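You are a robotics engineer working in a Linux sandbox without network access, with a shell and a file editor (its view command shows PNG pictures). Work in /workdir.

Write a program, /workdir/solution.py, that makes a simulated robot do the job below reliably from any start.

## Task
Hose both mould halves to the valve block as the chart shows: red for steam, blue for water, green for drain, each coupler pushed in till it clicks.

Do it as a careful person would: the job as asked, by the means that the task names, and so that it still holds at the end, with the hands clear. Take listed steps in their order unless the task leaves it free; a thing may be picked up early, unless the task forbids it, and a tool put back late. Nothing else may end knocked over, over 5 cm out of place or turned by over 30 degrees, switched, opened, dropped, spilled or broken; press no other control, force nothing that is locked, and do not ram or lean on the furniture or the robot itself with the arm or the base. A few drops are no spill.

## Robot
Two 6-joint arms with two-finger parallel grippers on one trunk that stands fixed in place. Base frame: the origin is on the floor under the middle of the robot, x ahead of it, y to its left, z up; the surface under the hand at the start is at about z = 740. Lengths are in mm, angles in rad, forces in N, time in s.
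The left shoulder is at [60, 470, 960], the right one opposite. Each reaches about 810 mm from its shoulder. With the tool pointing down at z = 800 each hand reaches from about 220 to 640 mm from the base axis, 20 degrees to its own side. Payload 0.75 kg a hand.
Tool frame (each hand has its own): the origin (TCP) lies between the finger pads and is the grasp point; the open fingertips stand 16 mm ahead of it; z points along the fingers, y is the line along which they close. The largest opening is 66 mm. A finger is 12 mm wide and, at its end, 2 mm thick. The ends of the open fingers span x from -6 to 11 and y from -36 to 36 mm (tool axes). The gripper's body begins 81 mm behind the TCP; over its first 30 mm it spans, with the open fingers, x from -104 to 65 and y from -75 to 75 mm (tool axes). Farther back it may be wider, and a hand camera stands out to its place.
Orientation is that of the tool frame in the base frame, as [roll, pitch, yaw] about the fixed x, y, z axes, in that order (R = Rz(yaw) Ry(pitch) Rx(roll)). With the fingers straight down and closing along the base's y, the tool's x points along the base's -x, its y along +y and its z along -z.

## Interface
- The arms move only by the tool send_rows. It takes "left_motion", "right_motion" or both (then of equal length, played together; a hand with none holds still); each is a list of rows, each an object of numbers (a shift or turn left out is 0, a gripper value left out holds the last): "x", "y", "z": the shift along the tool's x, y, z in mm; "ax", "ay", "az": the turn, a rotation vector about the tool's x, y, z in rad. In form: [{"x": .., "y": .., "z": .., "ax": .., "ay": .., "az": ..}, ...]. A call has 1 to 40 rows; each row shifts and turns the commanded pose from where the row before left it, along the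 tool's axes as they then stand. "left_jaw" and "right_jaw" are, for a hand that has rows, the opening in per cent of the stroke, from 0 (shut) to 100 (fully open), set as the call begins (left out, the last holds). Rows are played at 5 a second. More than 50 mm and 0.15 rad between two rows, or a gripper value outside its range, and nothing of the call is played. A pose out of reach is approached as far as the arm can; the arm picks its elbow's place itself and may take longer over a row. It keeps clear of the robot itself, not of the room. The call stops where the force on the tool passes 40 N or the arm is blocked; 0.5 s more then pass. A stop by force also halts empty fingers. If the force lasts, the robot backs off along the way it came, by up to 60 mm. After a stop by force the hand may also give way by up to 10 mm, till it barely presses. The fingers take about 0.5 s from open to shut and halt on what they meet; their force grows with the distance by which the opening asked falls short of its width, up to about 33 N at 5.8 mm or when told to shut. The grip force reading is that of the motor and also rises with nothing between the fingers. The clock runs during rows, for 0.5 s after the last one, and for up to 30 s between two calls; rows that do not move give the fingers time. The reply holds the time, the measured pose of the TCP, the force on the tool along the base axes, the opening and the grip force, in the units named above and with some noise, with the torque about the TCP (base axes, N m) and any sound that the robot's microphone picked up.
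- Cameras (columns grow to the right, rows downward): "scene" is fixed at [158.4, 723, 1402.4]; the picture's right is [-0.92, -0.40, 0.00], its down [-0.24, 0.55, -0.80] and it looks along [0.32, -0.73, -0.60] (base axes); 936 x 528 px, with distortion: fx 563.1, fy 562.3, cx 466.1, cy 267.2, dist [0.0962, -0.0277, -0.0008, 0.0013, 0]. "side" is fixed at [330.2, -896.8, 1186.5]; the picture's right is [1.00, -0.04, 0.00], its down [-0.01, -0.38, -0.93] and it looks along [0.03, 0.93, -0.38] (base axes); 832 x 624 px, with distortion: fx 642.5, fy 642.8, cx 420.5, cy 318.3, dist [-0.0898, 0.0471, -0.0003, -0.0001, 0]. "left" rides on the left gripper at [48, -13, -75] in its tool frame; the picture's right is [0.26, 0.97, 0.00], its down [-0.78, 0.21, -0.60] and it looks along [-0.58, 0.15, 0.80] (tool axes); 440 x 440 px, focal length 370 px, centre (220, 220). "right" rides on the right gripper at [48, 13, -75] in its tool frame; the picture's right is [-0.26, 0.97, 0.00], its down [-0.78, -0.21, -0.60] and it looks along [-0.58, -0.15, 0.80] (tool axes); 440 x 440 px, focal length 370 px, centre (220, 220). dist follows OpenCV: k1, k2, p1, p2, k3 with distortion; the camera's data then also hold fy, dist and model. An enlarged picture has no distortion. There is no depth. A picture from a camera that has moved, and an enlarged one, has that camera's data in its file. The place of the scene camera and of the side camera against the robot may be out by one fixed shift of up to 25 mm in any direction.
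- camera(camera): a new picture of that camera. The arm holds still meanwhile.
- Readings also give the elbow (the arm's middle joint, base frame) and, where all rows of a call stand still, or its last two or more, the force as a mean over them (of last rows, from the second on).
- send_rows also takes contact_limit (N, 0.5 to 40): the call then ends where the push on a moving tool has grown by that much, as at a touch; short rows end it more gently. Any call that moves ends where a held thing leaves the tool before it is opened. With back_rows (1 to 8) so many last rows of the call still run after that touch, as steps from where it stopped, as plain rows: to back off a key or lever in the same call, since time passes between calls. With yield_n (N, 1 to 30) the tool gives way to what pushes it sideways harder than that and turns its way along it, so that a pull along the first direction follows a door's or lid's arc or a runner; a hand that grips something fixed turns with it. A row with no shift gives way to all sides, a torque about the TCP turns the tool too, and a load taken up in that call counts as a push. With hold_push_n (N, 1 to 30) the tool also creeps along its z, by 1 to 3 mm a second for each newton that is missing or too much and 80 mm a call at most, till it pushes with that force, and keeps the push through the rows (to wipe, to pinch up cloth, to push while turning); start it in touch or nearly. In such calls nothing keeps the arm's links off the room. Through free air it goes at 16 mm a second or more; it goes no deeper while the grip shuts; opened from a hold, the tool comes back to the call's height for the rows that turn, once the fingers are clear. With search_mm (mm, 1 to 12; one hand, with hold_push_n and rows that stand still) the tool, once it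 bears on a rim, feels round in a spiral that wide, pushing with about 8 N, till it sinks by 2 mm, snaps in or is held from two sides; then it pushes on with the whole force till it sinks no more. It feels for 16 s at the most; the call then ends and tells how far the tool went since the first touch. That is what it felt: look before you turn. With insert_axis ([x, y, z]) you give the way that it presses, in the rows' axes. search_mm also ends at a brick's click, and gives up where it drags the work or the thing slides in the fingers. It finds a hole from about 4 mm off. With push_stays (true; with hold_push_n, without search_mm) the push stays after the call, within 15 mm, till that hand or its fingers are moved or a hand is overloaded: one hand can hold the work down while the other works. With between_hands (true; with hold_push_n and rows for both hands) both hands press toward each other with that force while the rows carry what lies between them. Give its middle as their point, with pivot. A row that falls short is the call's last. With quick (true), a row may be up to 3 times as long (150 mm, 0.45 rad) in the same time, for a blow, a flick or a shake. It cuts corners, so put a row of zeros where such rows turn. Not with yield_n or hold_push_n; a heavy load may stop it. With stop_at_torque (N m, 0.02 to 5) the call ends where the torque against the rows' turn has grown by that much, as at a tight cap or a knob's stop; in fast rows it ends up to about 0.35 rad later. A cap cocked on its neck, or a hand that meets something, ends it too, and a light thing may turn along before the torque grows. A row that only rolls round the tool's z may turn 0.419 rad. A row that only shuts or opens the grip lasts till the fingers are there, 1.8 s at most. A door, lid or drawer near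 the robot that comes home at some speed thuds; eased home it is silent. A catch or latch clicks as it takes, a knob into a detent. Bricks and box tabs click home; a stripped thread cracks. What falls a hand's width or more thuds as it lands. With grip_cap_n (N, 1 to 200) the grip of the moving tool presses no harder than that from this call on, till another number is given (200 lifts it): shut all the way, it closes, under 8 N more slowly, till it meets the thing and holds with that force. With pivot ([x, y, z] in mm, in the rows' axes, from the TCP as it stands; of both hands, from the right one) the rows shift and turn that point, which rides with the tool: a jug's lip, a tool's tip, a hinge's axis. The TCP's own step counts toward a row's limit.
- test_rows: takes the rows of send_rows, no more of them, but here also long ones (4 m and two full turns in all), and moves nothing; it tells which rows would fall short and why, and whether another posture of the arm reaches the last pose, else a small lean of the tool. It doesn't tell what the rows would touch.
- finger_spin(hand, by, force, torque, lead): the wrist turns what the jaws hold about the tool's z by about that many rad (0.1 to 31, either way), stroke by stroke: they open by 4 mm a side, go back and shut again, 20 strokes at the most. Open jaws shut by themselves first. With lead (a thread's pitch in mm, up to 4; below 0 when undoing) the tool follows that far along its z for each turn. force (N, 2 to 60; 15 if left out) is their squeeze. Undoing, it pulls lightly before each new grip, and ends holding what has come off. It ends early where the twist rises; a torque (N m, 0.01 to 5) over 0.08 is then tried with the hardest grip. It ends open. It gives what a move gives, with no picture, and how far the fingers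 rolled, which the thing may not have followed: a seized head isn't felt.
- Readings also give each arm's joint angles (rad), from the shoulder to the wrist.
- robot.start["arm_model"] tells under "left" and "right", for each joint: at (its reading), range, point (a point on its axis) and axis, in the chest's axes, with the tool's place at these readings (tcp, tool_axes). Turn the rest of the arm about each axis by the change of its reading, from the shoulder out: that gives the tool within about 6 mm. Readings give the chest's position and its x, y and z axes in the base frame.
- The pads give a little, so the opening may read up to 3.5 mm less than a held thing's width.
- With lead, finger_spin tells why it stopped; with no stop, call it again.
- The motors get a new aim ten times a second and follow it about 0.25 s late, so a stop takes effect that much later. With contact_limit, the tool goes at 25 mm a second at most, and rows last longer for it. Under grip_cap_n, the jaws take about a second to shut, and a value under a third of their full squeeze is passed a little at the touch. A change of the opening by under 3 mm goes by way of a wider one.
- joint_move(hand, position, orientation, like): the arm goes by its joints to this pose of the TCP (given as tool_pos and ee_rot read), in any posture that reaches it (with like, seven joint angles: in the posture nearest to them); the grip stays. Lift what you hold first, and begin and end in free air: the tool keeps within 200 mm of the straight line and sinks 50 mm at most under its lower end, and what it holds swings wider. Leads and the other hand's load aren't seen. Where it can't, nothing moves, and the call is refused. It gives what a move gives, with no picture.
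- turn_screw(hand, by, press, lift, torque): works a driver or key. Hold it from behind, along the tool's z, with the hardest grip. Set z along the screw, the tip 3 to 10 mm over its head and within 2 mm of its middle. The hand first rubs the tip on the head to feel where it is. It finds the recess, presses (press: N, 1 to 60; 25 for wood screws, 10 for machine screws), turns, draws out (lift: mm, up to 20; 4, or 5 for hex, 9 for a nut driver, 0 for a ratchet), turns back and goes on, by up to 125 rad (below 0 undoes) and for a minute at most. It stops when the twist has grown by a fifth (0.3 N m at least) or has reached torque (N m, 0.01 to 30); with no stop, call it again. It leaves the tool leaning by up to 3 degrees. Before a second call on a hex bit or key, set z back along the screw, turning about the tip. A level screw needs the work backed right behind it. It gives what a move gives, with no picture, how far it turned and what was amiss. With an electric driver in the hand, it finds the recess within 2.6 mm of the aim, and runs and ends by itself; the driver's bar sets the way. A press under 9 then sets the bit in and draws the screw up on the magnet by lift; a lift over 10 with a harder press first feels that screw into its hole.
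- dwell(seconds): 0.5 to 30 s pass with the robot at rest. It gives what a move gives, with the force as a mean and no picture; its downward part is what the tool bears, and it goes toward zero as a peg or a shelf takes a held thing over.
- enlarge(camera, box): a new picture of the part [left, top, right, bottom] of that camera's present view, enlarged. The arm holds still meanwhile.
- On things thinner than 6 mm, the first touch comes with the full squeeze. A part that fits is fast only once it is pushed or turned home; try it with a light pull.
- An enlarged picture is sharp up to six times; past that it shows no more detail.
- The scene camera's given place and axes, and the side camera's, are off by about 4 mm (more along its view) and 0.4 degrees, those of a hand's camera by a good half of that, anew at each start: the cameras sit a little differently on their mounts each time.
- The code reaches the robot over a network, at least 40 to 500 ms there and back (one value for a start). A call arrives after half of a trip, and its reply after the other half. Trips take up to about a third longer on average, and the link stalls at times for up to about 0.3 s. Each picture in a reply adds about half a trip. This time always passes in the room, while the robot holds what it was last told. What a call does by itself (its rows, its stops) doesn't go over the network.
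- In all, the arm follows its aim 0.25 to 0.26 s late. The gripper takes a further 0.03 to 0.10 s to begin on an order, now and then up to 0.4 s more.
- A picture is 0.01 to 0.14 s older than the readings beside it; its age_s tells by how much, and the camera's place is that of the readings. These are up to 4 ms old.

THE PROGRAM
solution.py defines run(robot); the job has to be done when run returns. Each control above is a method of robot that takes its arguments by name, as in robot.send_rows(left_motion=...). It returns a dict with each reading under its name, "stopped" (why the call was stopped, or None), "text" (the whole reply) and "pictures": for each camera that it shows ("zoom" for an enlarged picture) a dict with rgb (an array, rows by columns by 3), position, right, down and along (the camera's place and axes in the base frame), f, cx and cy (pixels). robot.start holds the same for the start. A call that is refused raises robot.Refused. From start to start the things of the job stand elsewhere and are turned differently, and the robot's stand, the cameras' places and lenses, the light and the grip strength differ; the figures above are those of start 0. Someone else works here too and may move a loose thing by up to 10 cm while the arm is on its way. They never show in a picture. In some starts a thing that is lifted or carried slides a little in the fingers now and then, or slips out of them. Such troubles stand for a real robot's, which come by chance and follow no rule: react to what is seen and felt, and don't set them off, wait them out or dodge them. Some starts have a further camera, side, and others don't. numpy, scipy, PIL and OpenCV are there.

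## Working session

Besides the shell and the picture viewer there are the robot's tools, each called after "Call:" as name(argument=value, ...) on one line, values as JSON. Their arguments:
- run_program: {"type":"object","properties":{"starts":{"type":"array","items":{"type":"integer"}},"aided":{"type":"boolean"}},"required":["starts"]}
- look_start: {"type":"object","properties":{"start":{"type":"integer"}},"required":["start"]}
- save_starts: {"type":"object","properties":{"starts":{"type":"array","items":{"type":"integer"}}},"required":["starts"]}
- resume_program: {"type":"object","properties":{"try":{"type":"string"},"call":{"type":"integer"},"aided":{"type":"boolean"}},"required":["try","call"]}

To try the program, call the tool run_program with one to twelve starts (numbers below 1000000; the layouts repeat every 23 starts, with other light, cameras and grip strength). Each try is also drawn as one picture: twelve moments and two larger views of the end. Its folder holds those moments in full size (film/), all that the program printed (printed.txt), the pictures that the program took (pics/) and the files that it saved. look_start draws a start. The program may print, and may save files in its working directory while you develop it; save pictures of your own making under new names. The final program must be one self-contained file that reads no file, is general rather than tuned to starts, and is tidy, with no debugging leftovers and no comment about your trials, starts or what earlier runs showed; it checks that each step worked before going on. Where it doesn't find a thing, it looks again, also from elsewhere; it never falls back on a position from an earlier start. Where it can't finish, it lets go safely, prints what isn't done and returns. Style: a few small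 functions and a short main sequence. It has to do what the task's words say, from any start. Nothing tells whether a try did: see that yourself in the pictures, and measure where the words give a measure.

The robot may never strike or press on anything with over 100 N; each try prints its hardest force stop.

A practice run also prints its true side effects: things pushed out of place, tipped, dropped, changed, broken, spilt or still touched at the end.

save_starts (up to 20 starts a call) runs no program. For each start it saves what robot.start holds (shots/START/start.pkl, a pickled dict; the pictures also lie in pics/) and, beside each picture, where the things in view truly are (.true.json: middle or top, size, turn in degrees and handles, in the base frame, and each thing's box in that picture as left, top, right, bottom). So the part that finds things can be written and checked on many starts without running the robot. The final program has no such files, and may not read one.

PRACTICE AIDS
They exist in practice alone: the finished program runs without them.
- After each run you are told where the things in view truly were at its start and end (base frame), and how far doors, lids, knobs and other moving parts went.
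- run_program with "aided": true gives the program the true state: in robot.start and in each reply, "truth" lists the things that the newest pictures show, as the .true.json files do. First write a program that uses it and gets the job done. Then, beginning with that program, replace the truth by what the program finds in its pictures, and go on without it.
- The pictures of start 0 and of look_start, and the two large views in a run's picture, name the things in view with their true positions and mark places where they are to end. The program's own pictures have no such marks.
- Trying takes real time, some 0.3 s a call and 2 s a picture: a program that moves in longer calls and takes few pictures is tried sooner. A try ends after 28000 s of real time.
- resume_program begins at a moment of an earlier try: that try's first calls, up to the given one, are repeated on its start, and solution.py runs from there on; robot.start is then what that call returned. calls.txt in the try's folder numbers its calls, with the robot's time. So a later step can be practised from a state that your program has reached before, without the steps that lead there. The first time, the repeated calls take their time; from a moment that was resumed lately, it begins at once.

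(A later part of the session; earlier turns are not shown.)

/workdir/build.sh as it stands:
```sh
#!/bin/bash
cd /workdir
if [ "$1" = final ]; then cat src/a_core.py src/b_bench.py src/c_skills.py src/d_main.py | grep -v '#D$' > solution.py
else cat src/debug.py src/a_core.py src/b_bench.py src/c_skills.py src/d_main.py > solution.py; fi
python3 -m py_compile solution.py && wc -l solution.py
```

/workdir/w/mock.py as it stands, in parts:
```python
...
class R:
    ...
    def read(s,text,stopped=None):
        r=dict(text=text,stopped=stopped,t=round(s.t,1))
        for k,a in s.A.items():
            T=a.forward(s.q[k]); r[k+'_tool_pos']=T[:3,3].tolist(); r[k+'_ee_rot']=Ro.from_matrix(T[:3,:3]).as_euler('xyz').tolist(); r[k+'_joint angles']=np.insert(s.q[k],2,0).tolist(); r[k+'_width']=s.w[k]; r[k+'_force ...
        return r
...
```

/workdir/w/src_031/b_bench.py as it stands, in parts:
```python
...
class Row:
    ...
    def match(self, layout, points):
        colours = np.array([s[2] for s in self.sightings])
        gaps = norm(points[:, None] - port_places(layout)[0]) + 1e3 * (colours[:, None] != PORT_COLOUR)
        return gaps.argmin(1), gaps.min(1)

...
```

View /workdir/runs/031_start405/film.png

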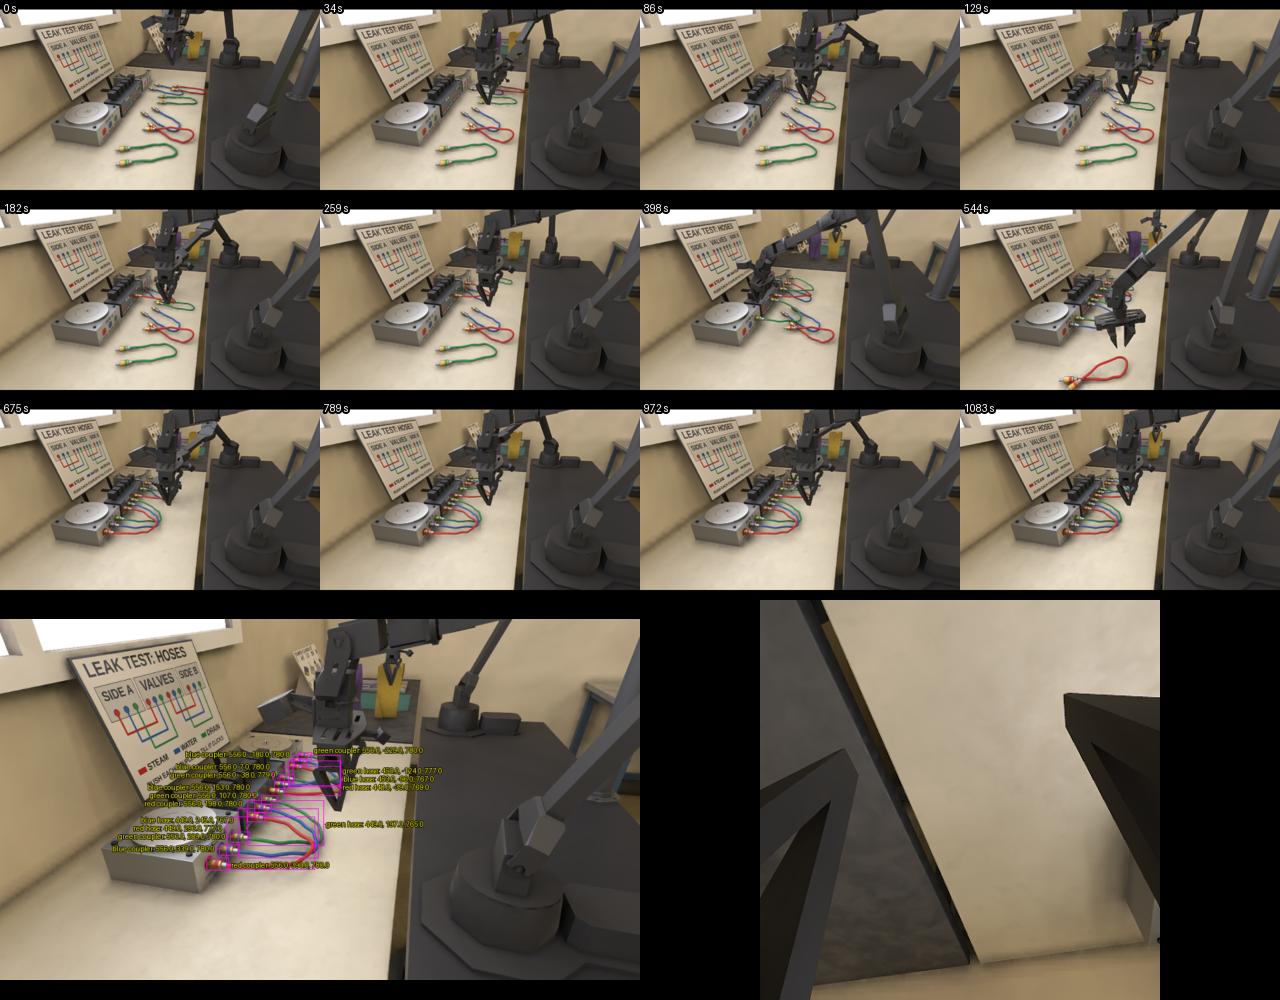

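View /tmp/s.jpg

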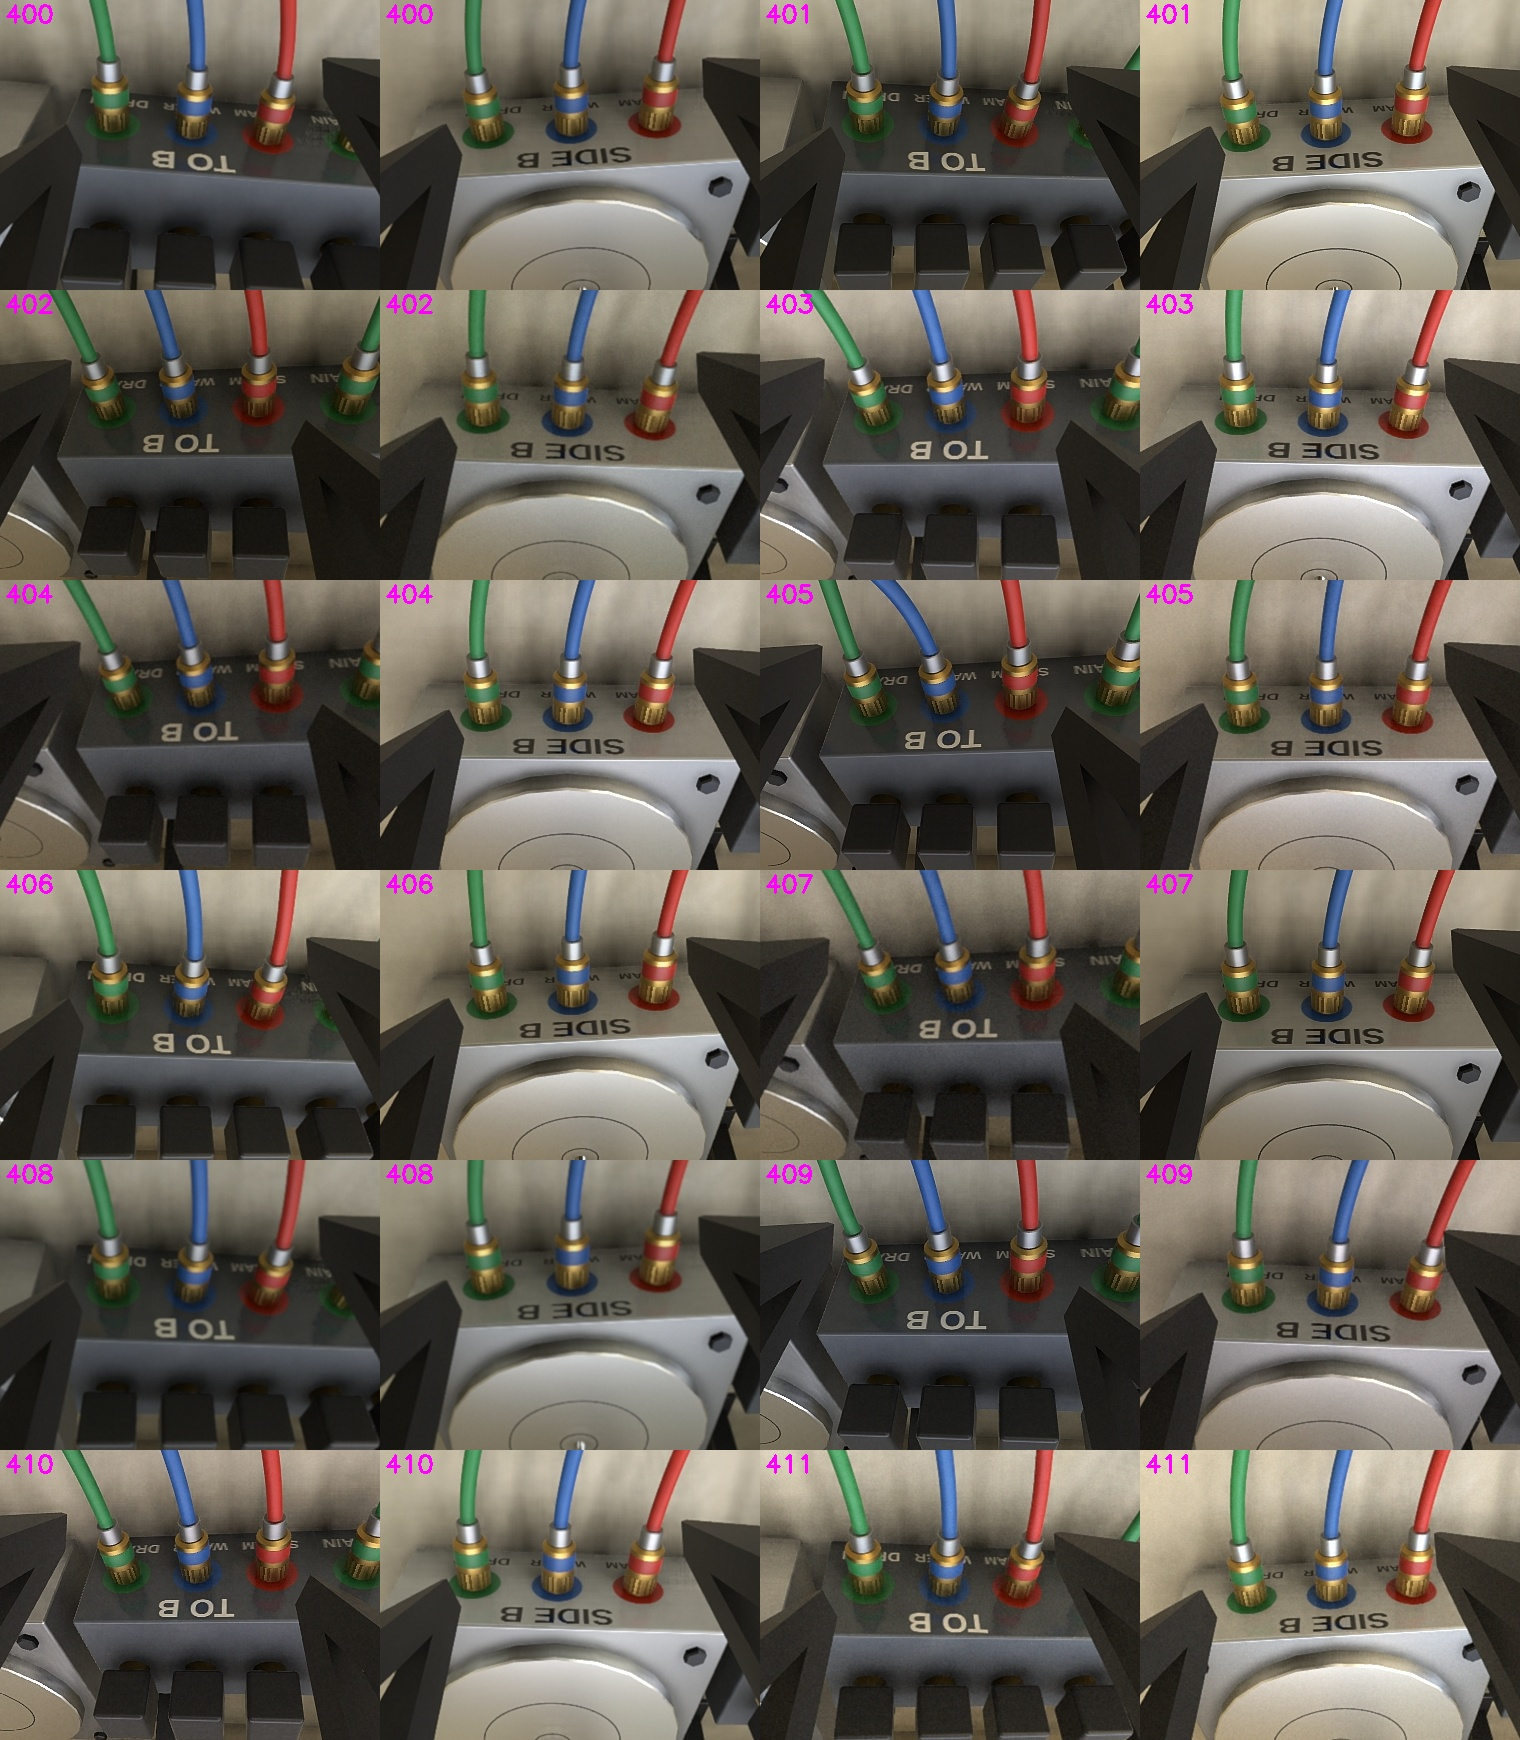

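```bash
cd /workdir && head -5 runs/031_start405/calls.txt | cut -c1-200; ls runs/031_start405/pics | grep png | tr '\n' ' '; cat w/sheet.py
```

```text
1 2.7 s send_rows
2 2.8 s camera
3 3.1 s camera
4 5.1 s send_rows
5 5.3 s camera
000_left.png 000_right.png 000_scene.png 000_side.png 002_left.png 003_right.png 006_left.png 007_right.png 009_left.png 010_right.png 013_left.png 014_right.png 016_left.png 017_right.png 020_left.png 021_right.png 025_right.png 027_right.png 034_right.png 041_right.png 044_right.png 047_right.png 049_right.png 055_right.png 070_right.png 072_right.png 079_right.png 089_right.png 092_right.png 095_right.png 097_right.png 103_right.png 117_right.png 120_right.png 126_right.png 132_right.png 137_right.png 150_right.png 153_right.png 155_right.png 160_right.png 166_right.png 170_right.png 185_right.png 187_right.png 189_right.png 191_right.png 195_left.png 197_left.png 201_right.png 203_right.png 208_right.png 222_right.png 224_right.png 230_right.png 236_right.png 240_right.png 253_right.png 255_right.png 260_right.png 266_right.png 270_right.png 285_left.png 287_left.png 292_left.png 298_left.png 302_left.png 314_left.png 316_left.png 321_left.png 327_left.png 331_left.png 345_left.png 347_left.png 349_left.png 351_left.png 356_left.png 369_left.png 371_left.png 376_left.png 382_left.png 386_left.png 398_left.png 400_left.png 402_left.png 404_left.png 409_left.png 414_left.png 418_left.png 432_left.png 434_left.png 436_left.png 438_left.png 444_left.png 456_left.png 458_left.png 461_left.png 463_left.png 468_left.png 480_left.png 482_left.png 488_left.png 493_left.png 497_left.png 508_left.png 511_left.png 516_left.png 521_left.png 525_left.png 541_right.png 543_right.png 545_right.png 547_right.png 554_right.png 557_right.png 559_right.png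 561_right.png 563_right.png 565_right.png 574_right.png 577_right.png 579_right.png 581_right.png 583_right.png 585_right.png 587_right.png 589_right.png 591_right.png 596_right.png 606_right.png 610_right.png 621_right.png 623_right.png 625_right.png 627_right.png 636_right.png 639_right.png 641_right.png 643_right.png 645_right.png 653_right.png 656_right.png 658_right.png 660_right.png 662_right.png 667_right.png 675_right.png 677_right.png 679_right.png 681_right.png 683_right.png 685_right.png 687_right.png 689_right.png 691_right.png 693_right.png 698_right.png 705_right.png 707_right.png 710_right.png 712_right.png 717_right.png 728_right.png 730_right.png 732_right.png 734_right.png 736_right.png 738_right.png 745_right.png 753_right.png 755_right.png 757_right.png 762_right.png 769_right.png 773_right.png 775_right.png 777_right.png 779_right.png 781_right.png 786_right.png 794_right.png 796_right.png 798_right.png 800_right.png 805_right.png 812_right.png 814_right.png 816_right.png 818_right.png 823_right.png 830_right.png 832_right.png 834_right.png 841_right.png 847_right.png 851_right.png 863_left.png 865_left.png 867_left.png 870_right.png 906_left.png 908_left.png 910_left.png 914_right.png import sys, glob, cv2, numpy as np, os
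def sheet(files, out, cols=4, size=440):
    ims=[]
    for f in files:
        im=cv2.imread(f) if isinstance(f,str) else f
        s=size/max(im.shape[:2]); im=cv2.resize(im,None,fx=s,fy=s,interpolation=cv2.INTER_CUBIC if s>1 else cv2.INTER_AREA)
        b=np.zeros((size,size,3),np.uint8); b[:im.shape[0],:im.shape[1]]=im[:size,:size]
        if isinstance(f,str): cv2.putText(b,os.path.basename(f)[:-4],(5,15),0,.5,(255,0,255),1)
        ims.append(b)
    while len(ims)%cols: ims.append(np.zeros_like(ims[0]))
    cv2.imwrite(out,np.vstack([np.hstack(ims[i:i+cols]) for i in range(0,len(ims),cols)]))
if __name__=='__main__':
    sheet(sys.argv[4:],sys.argv[1],int(sys.argv[2]),int(sys.argv[3]))
```

```bash
cd /workdir/runs/031_start405/pics && python3 ../../../w/sheet.py /tmp/s.jpg 6 270 079_right.png 092_right.png 097_right.png 120_right.png 150_right.png 153_right.png 160_right.png 170_right.png 185_right.png 187_right.png 189_right.png 191_right.png 201_right.png 208_right.png 222_right.png 253_right.png 541_right.png 543_right.png 557_right.png 577_right.png 606_right.png 610_right.png 621_right.png 639_right.png 675_right.png 705_right.png 753_right.png 773_right.png 812_right.png 830_right.png
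```

```text
(no output)
```

View /tmp/s.jpg

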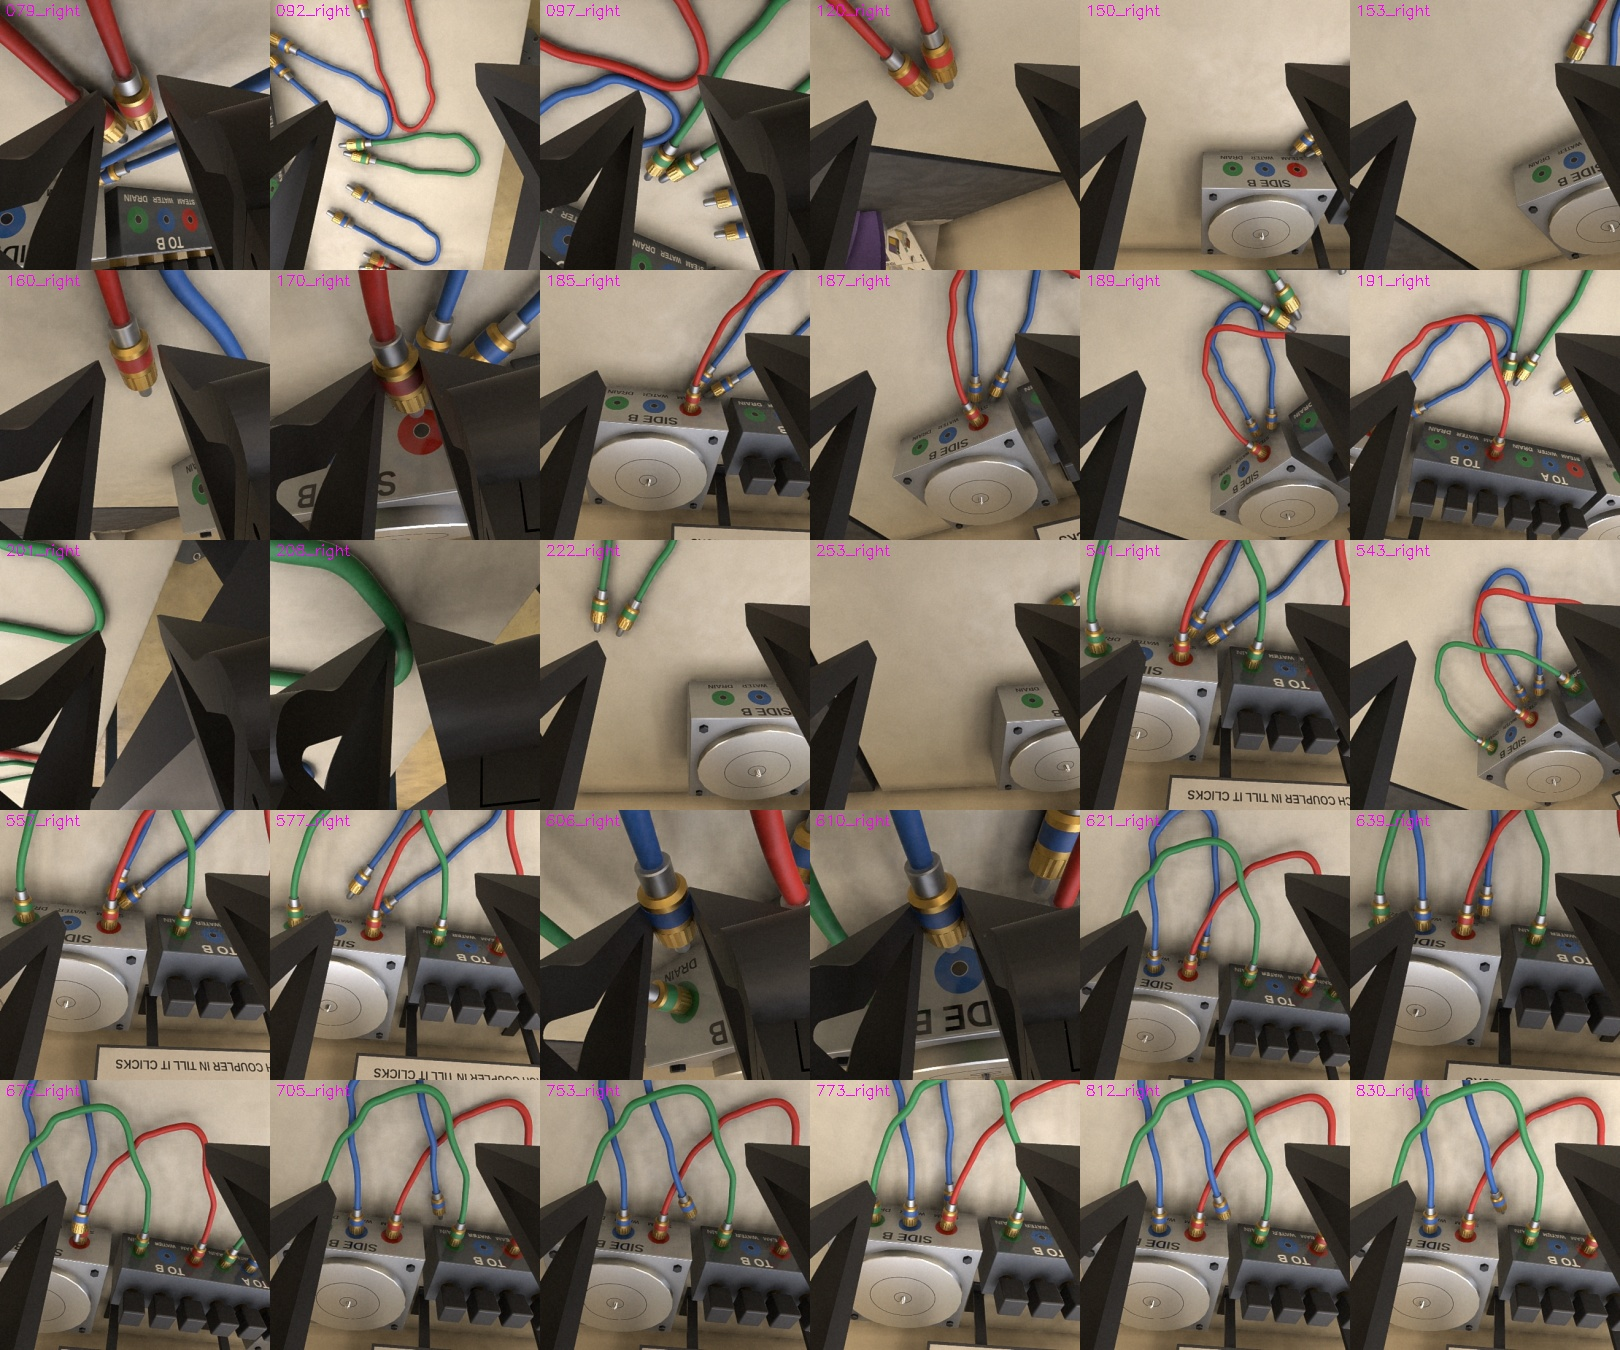

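```bash
cd /workdir && cat src/b_bench.py | sed -n 60,108p; grep -n "HOSE_ORDER\|^PORT_" src/a_core.py; python3 - <<'E'
import glob,re,collections
n=0
for f in sorted(glob.glob('runs/02[2-7]*/log.txt')+glob.glob('runs/030*/log.txt')):
    L=open(f).read().split('\n'); n+=1
    post=[];port=None;seq=[];cost=None
    for l in L:
        m=re.match(r'PLAN \w+ (\d+)',l)
        if m: port=int(m[1])
        if l.startswith('HOSE GRIP'): cost=l.split()[3]
        if l.startswith('POSTPONED'): post.append(port); seq.append('P%d(%s)'%(port,cost))
        if l.startswith('DONE'): seq.append(l[5:])
        if l.startswith('FAILED'): seq.append('x')
    if post: print(f[5:-8], 'lay',int(f.split('start')[1][:-8])%23,' '.join(seq))
print(n)
E
```

```text
                aside = (model * ratio - seen[use])[:, :2] / (.15 + .001 * seen[use, 2:])
                errors += [aside.ravel(), (ratio.ravel() - 1) / .015]
            errors = np.concatenate(errors)
            return np.r_[errors / (1 + (errors * 4 / tolerance) ** 2) ** .25, (x - expected) / spread]

        x = np.r_[self.arms[0].errors, self.arms[1].errors, self.layout]
        x = least_squares(misfit, x, x_scale=spread, max_nfev=20, xtol=1e-4).x
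        self.arms[0].errors, self.arms[1].errors, self.layout = x[:12], x[12:24], x[24:]
        self.places, self.axes = port_places(self.layout)

    def refit(self):
        """Returns which ports have been seen where the fit has them."""
        if len(self.sightings) < 6:
            return set()
        if self.layout is None:
            self.layout = self.first_guess()
            self.solve(100)
        self.solve(30)
        self.solve(8)
        ports, gaps = self.match(self.layout, self.seen_at())
        return set(ports[gaps < 12])

    def local(self, points):
        """Coordinates into the face, to the left of the row's middle, and above the floor."""
        return (points - [*self.layout[:2], 0]) @ turn(self.layout[2] * UP)

    def place(self, into, left):
        return turn(self.layout[2] * UP) @ [into, left, AXIS_Z] + [*self.layout[:2], 0]

    def coupler(self, port):
        """The coupler that is home in this port."""
        return Part(PORT_COLOUR[port], self.places[port] - (TIP - NIPPLE) * self.axes[port], self.axes[port], 1)

    def intrusion(self, points):
        """How deep any of these points is in the moulds or the valve block."""
        into, left, z = self.local(points).T
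        top = TABLE + np.where(abs(left) < 150, 113, 93)
        return max(0, np.minimum.reduce([into + 2, 353 - abs(left), top - z]).max())

    def cramped(self, point):
        """Whether fingers that go down here would come too near the face or a plugged coupler."""
        into, left, _ = self.local(point)
        beside_coupler = any(abs(left - PORT_ALONG[port]) < 32 for port in self.plugged)
        return into > -45 and abs(left) < 385 or into > -62 and beside_coupler

    def outside(self, port):
        """A place along the row beyond all plugged hoses, on this port's side."""
        side = np.sign(PORT_ALONG[port])
        return side * (max([260, *side * PORT_ALONG[list(self.plugged)]]) + 115)
22:PORT_Z = TABLE + 40.
28:PORT_ALONG = np.array([310, 260, 210, 118, 72, 26, -26, -72, -118, -210, -260, -310.])
29:PORT_COLOUR = np.array([RED, BLUE, GREEN] * 4)
30:PORT_BLOCK = np.array([0] * 3 + [1] * 6 + [2] * 3)
33:HOSE_ORDER = ((6, 9), (7, 10), (8, 11), (2, 5), (1, 4), (0, 3))    # the two ports of each hose, inner ones first
022_start158 lay 20 6 9 7 10 8 11 5 2 4 1 P3(2.79) x 0 x x 3
022_start161 lay 0 6 9 7 10 8 11 5 2 4 1 P3(3.22) x 3 0
022_start168 lay 7 6 9 7 10 P8(16.85) 5 x 2 P1(1.75) 3 0 x x 11 x x 8 4 1
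022_start173 lay 12 6 9 7 x 10 P8(22.14) 5 2 4 1 3 0 x 8 x x x x x x x x x x x x
026_start204 lay 20 6 9 7 10 8 11 5 2 4 1 P3(2.99) 3 0
026_start214 lay 7 6 9 7 x 10 11 8 5 x x 2 4 1 P3(2.20) 3 0
027_start230 lay 0 6 9 7 10 8 11 5 2 4 1 P3(3.33) x 3 0
45
```

```bash
cd /workdir/runs/031_start405/pics && python3 ../../../w/sheet.py /tmp/s.jpg 5 320 195_left.png 197_left.png 545_right.png 547_right.png 554_right.png 561_right.png 563_right.png 565_right.png 574_right.png 581_right.png 583_right.png 585_right.png 587_right.png 589_right.png 591_right.png 623_right.png 625_right.png 636_right.png 643_right.png 653_right.png; sed -n 185,200p ../calls.txt | tr '\n' ';'
```

```text
185 250.8 s send_rows;186 252.3 s send_rows;187 253.8 s send_rows;188 255.7 s send_rows;189 259.4 s send_rows;190 259.6 s camera;191 262.5 s send_rows;192 262.7 s camera;193 263.9 s send_rows;194 264.8 s send_rows;195 265.7 s send_rows;196 266.6 s send_rows;197 267.9 s send_rows;198 268.1 s camera;199 269.1 s send_rows;200 270.4 s send_rows;
```

View /tmp/s.jpg

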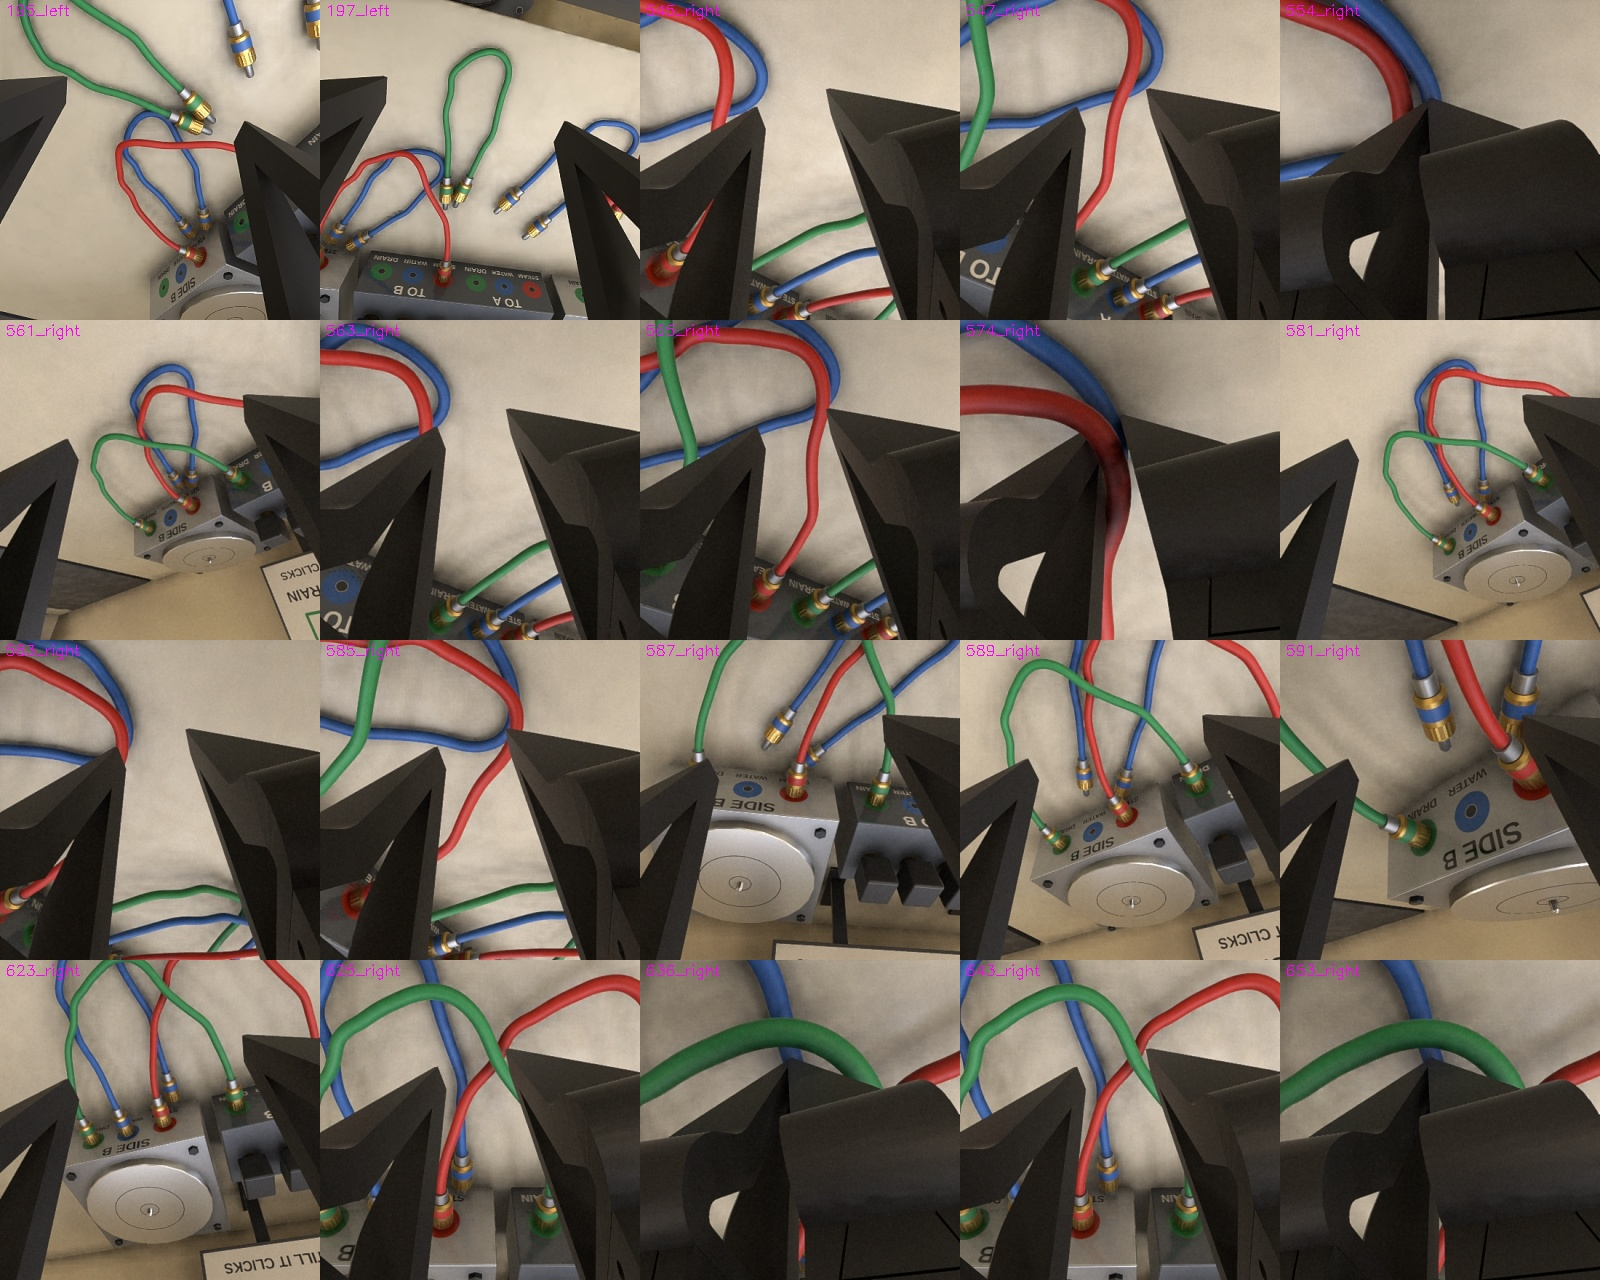

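```bash
cd /workdir && ./build.sh
```

```text
1490 solution.py
```

Call:
run_program(starts=[405,403,404,411,428,451])

```text
start 405: the program ran to its end; ended at 663 s after 529 calls; force stops 0; side effects: none; picture: runs/032_start405/film.png
truly, at the start (base frame, mm): green hose middle [353.0, 416.0, 745.0]; green coupler middle [441.0, 499.0, 749.0], turned -64.0 degrees; green coupler middle [473.0, 435.0, 749.0], turned -65.0 degrees; red hose middle [303.0, 301.0, 754.0]; red coupler middle [414.0, 294.0, 750.0], turned 100.0 degrees; red coupler middle [407.0, 268.0, 750.0], turned 59.0 degrees; blue hose middle [355.0, 214.0, 745.0]; blue coupler middle [472.0, 181.0, 749.0], turned -121.0 degrees; blue coupler middle [432.0, 124.0, 749.0], turned -121.0 degrees; green hose middle [313.0, -16.0, 745.0]; green coupler middle [418.0, 42.0, 749.0], turned -79.0 degrees; green coupler middle [433.0, -28.0, 749.0], turned -78.0 degrees; blue hose middle [398.0, -129.0, 745.0]; blue coupler middle [517.0, -118.0, 749.0], turned -102.0 degrees; blue coupler middle [502.0, -189.0, 749.0], turned -102.0 degrees; red hose middle [266.0, -163.0, 747.0]
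truly, at the end (base frame, mm): green hose middle [449.0, 197.0, 763.0]; green coupler middle [556.0, 289.0, 779.0], turned -89.0 degrees; green coupler middle [556.0, 107.0, 780.0], turned -91.0 degrees; red hose middle [450.0, 293.0, 768.0]; red coupler middle [556.0, 390.0, 780.0], turned -90.0 degrees; red coupler middle [556.0, 198.0, 780.0], turned -91.0 degrees; blue hose middle [450.0, 245.0, 766.0]; blue coupler middle [556.0, 340.0, 780.0], turned -89.0 degrees; blue coupler middle [556.0, 152.0, 780.0], turned -91.0 degrees; green hose middle [449.0, -134.0, 770.0]; green coupler middle [556.0, -38.0, 780.0], turned -89.0 degrees; green coupler middle [556.0, -230.0, 780.0], turned -91.0 degrees; blue hose middle [449.0, -86.0, 769.0]; blue coupler middle [556.0, 7.0, 780.0], turned -88.0 degrees; blue coupler middle [556.0, -179.0, 780.0], turned -91.0 degrees; red hose middle [449.0, -38.0, 769.0]
red hose B: something is in the way of the fingers.

start 403: the program ran to its end; ended at 664 s after 531 calls; force stops 0; side effects: none; picture: runs/032_start403/film.png
truly, at the start (base frame, mm): green hose middle [387.0, 450.0, 745.0]; green coupler middle [469.0, 539.0, 749.0], turned -60.0 degrees; green coupler middle [505.0, 476.0, 749.0], turned -60.0 degrees; red hose middle [288.0, 322.0, 745.0]; red coupler middle [394.0, 378.0, 749.0], turned -80.0 degrees; red coupler middle [407.0, 307.0, 749.0], turned -80.0 degrees; blue hose middle [377.0, 130.0, 745.0]; blue coupler middle [415.0, 249.0, 749.0], turned -36.0 degrees; blue coupler middle [491.0, 182.0, 750.0], turned -48.0 degrees; green hose middle [436.0, 192.0, 764.0]; green coupler middle [519.0, 130.0, 750.0], turned 65.0 degrees; green coupler middle [506.0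, 102.0, 751.0], turned 23.0 degrees; blue hose middle [279.0, -67.0, 745.0]; blue coupler middle [391.0, -23.0, 749.0], turned -86.0 degrees; blue coupler middle [397.0, -94.0, 749.0], turned -86.0 degrees; red hose middle [305.0, -262.0, 745.0]
truly, at the end (base frame, mm): green hose middle [449.0, 247.0, 766.0]; green coupler middle [556.0, 339.0, 780.0], turned -89.0 degrees; green coupler middle [556.0, 157.0, 780.0], turned -91.0 degrees; red hose middle [449.0, 342.0, 770.0]; red coupler middle [556.0, 439.0, 780.0], turned -88.0 degrees; red coupler middle [556.0, 248.0, 780.0], turned -91.0 degrees; blue hose middle [449.0, 293.0, 768.0]; blue coupler middle [556.0, 389.0, 780.0], turned -88.0 degrees; blue coupler middle [556.0, 203.0, 780.0], turned -91.0 degrees; green hose middle [449.0, -84.0, 776.0]; green coupler middle [556.0, -180.0, 780.0], turned 89.0 degrees; green coupler middle [556.0, 11.0, 780.0], turned 92.0 degrees; blue hose middle [449.0, -36.0, 766.0]; blue coupler middle [556.0, 57.0, 780.0], turned -88.0 degrees; blue coupler middle [556.0, -129.0, 780.0], turned -91.0 degrees; red hose middle [449.0, 12.0, 764.0]

start 404: the program ran to its end; ended at 632 s after 531 calls; force stops 0; side effects: none; picture: runs/032_start404/film.png
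truly, at the start (base frame, mm): green hose middle [261.0, 473.0, 745.0]; green coupler middle [379.0, 447.0, 749.0], turned -120.0 degrees; green coupler middle [343.0, 384.0, 749.0], turned -120.0 degrees; red hose middle [299.0, 241.0, 745.0]; red coupler middle [393.0, 316.0, 749.0], turned -69.0 degrees; red coupler middle [419.0, 249.0, 749.0], turned -69.0 degrees; blue hose middle [379.0, 96.0, 745.0]; blue coupler middle [479.0, 162.0, 749.0], turned -74.0 degrees; blue coupler middle [500.0, 93.0, 749.0], turned -74.0 degrees; green hose middle [333.0, -5.0, 745.0]; green coupler middle [447.0, 39.0, 749.0], turned -85.0 degrees; green coupler middle [447.0, -32.0, 749.0], turned -85.0 degrees; blue hose middle [349.0, -136.0, 745.0]; blue coupler middle [453.0, -77.0, 749.0], turned -78.0 degrees; blue coupler middle [469.0, -147.0, 749.0], turned -78.0 degrees; red hose middle [313.0, -316.0, 745.0]
truly, at the end (base frame, mm): green hose middle [449.0, 197.0, 765.0]; green coupler middle [556.0, 289.0, 780.0], turned -89.0 degrees; green coupler middle [556.0, 107.0, 780.0], turned -91.0 degrees; red hose middle [449.0, 293.0, 770.0]; red coupler middle [556.0, 390.0, 780.0], turned -89.0 degrees; red coupler middle [556.0, 199.0, 780.0], turned -92.0 degrees; blue hose middle [448.0, 243.0, 768.0]; blue coupler middle [556.0, 339.0, 780.0], turned -87.0 degrees; blue coupler middle [556.0, 152.0, 780.0], turned -91.0 degrees; green hose middle [449.0, -134.0, 769.0]; green coupler middle [556.0, -38.0, 780.0], turned -89.0 degrees; green coupler middle [556.0, -230.0, 780.0], turned -91.0 degrees; blue hose middle [449.0, -86.0, 768.0]; blue coupler middle [556.0, 7.0, 780.0], turned -88.0 degrees; blue coupler middle [556.0, -179.0, 780.0], turned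 -91.0 degrees; red hose middle [448.0, -38.0, 767.0]
red hose A: the coupler has slid in the fingers.
red hose A: the fingers did not close on the hose.
red hose A: the fingers did not close on the hose.
red hose A: the hose is not where it was.

start 411: the program ran to its end; ended at 565 s after 493 calls; force stops 0; side effects: none; picture: runs/032_start411/film.png
truly, at the start (base frame, mm): green hose middle [404.0, 301.0, 745.0]; green coupler middle [481.0, 394.0, 750.0], turned -57.0 degrees; green coupler middle [520.0, 330.0, 749.0], turned -58.0 degrees; red hose middle [350.0, 331.0, 752.0]; red coupler middle [472.0, 339.0, 751.0], turned -106.0 degrees; red coupler middle [447.0, 253.0, 751.0], turned -112.0 degrees; blue hose middle [399.0, 123.0, 745.0]; blue coupler middle [519.0, 148.0, 749.0], turned -94.0 degrees; blue coupler middle [506.0, 76.0, 749.0], turned -93.0 degrees; green hose middle [321.0, 53.0, 745.0]; green coupler middle [438.0, 21.0, 749.0], turned -122.0 degrees; green coupler middle [398.0, -39.0, 749.0], turned -123.0 degrees; blue hose middle [358.0, -235.0, 745.0]; blue coupler middle [431.0, -140.0, 749.0], turned -55.0 degrees; blue coupler middle [473.0, -199.0, 749.0], turned -55.0 degrees; red hose middle [369.0, -432.0, 745.0]
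truly, at the end (base frame, mm): green hose middle [450.0, 149.0, 762.0]; green coupler middle [556.0, 239.0, 780.0], turned -88.0 degrees; green coupler middle [556.0, 57.0, 780.0], turned -92.0 degrees; red hose middle [450.0, 244.0, 769.0]; red coupler middle [556.0, 340.0, 780.0], turned -90.0 degrees; red coupler middle [556.0, 149.0, 780.0], turned -92.0 degrees; blue hose middle [449.0, 195.0, 767.0]; blue coupler middle [556.0, 289.0, 780.0], turned -88.0 degrees; blue coupler middle [556.0, 103.0, 780.0], turned -92.0 degrees; green hose middle [449.0, -184.0, 770.0]; green coupler middle [556.0, -89.0, 780.0], turned -88.0 degrees; green coupler middle [556.0, -280.0, 780.0], turned -91.0 degrees; blue hose middle [449.0, -136.0, 768.0]; blue coupler middle [556.0, -43.0, 780.0], turned -88.0 degrees; blue coupler middle [556.0, -229.0, 780.0], turned -91.0 degrees; red hose middle [448.0, -88.0, 768.0]

start 428: the program ran to its end; ended at 625 s after 553 calls; force stops 0; side effects: none; picture: runs/032_start428/film.png
truly, at the start (base frame, mm): green hose middle [353.0, 416.0, 745.0]; green coupler middle [440.0, 499.0, 749.0], turned -64.0 degrees; green coupler middle [473.0, 435.0, 749.0], turned -65.0 degrees; red hose middle [303.0, 301.0, 754.0]; red coupler middle [414.0, 294.0, 750.0], turned 100.0 degrees; red coupler middle [407.0, 268.0, 750.0], turned 59.0 degrees; blue hose middle [355.0, 214.0, 745.0]; blue coupler middle [472.0, 181.0, 749.0], turned -121.0 degrees; blue coupler middle [432.0, 124.0, 749.0], turned -121.0 degrees; green hose middle [313.0, -16.0, 745.0]; green coupler middle [418.0, 42.0, 749.0], turned -79.0 degrees; green coupler middle [433.0, -28.0, 749.0], turned -78.0 degrees; blue hose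 middle [398.0, -129.0, 745.0]; blue coupler middle [518.0, -118.0, 749.0], turned -102.0 degrees; blue coupler middle [502.0, -188.0, 749.0], turned -102.0 degrees; red hose middle [266.0, -163.0, 747.0]
truly, at the end (base frame, mm): green hose middle [448.0, 197.0, 768.0]; green coupler middle [556.0, 290.0, 780.0], turned -88.0 degrees; green coupler middle [556.0, 107.0, 780.0], turned -92.0 degrees; red hose middle [449.0, 296.0, 778.0]; red coupler middle [556.0, 199.0, 780.0], turned 89.0 degrees; red coupler middle [556.0, 390.0, 780.0], turned 91.0 degrees; blue hose middle [449.0, 246.0, 770.0]; blue coupler middle [556.0, 340.0, 780.0], turned -89.0 degrees; blue coupler middle [556.0, 153.0, 780.0], turned -91.0 degrees; green hose middle [449.0, -134.0, 769.0]; green coupler middle [556.0, -38.0, 780.0], turned -88.0 degrees; green coupler middle [556.0, -229.0, 780.0], turned -91.0 degrees; blue hose middle [449.0, -85.0, 769.0]; blue coupler middle [556.0, 8.0, 780.0], turned -88.0 degrees; blue coupler middle [556.0, -179.0, 780.0], turned -91.0 degrees; red hose middle [448.0, -37.0, 770.0]
red hose B: something is in the way of the fingers.
blue hose A: the fingers did not close on the hose.

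start 451: the program ran to its end; ended at 776 s after 553 calls; force stops 0; side effects: none; picture: runs/032_start451/film.png
truly, at the start (base frame, mm): green hose middle [353.0, 416.0, 745.0]; green coupler middle [441.0, 499.0, 749.0], turned -64.0 degrees; green coupler middle [473.0, 435.0, 749.0], turned -65.0 degrees; red hose middle [303.0, 301.0, 754.0]; red coupler middle [414.0, 294.0, 750.0], turned 100.0 degrees; red coupler middle [407.0, 268.0, 750.0], turned 59.0 degrees; blue hose middle [355.0, 214.0, 745.0]; blue coupler middle [472.0, 181.0, 749.0], turned -121.0 degrees; blue coupler middle [432.0, 124.0, 749.0], turned -121.0 degrees; green hose middle [313.0, -16.0, 745.0]; green coupler middle [418.0, 42.0, 749.0], turned -79.0 degrees; green coupler middle [433.0, -28.0, 749.0], turned -78.0 degrees; blue hose middle [398.0, -129.0, 745.0]; blue coupler middle [517.0, -118.0, 749.0], turned -102.0 degrees; blue coupler middle [502.0, -189.0, 749.0], turned -102.0 degrees; red hose middle [266.0, -163.0, 747.0]
truly, at the end (base frame, mm): green hose middle [449.0, 198.0, 765.0]; green coupler middle [556.0, 290.0, 780.0], turned -89.0 degrees; green coupler middle [556.0, 107.0, 780.0], turned -92.0 degrees; red hose middle [449.0, 295.0, 775.0]; red coupler middle [556.0, 198.0, 780.0], turned 89.0 degrees; red coupler middle [556.0, 390.0, 780.0], turned 91.0 degrees; blue hose middle [449.0, 245.0, 769.0]; blue coupler middle [556.0, 339.0, 780.0], turned -88.0 degrees; blue coupler middle [556.0, 153.0, 780.0], turned -92.0 degrees; green hose middle [449.0, -135.0, 769.0]; green coupler middle [556.0, -39.0, 780.0], turned -88.0 degrees; green coupler middle [556.0, -230.0, 780.0], turned -91.0 degrees; blue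 hose middle [449.0, -86.0, 768.0]; blue coupler middle [556.0, 7.0, 780.0], turned -88.0 degrees; blue coupler middle [556.0, -179.0, 780.0], turned -91.0 degrees; red hose middle [448.0, -38.0, 768.0]
red hose B: the coupler has slid in the fingers.
blue hose A: the fingers did not close on the hose.
```

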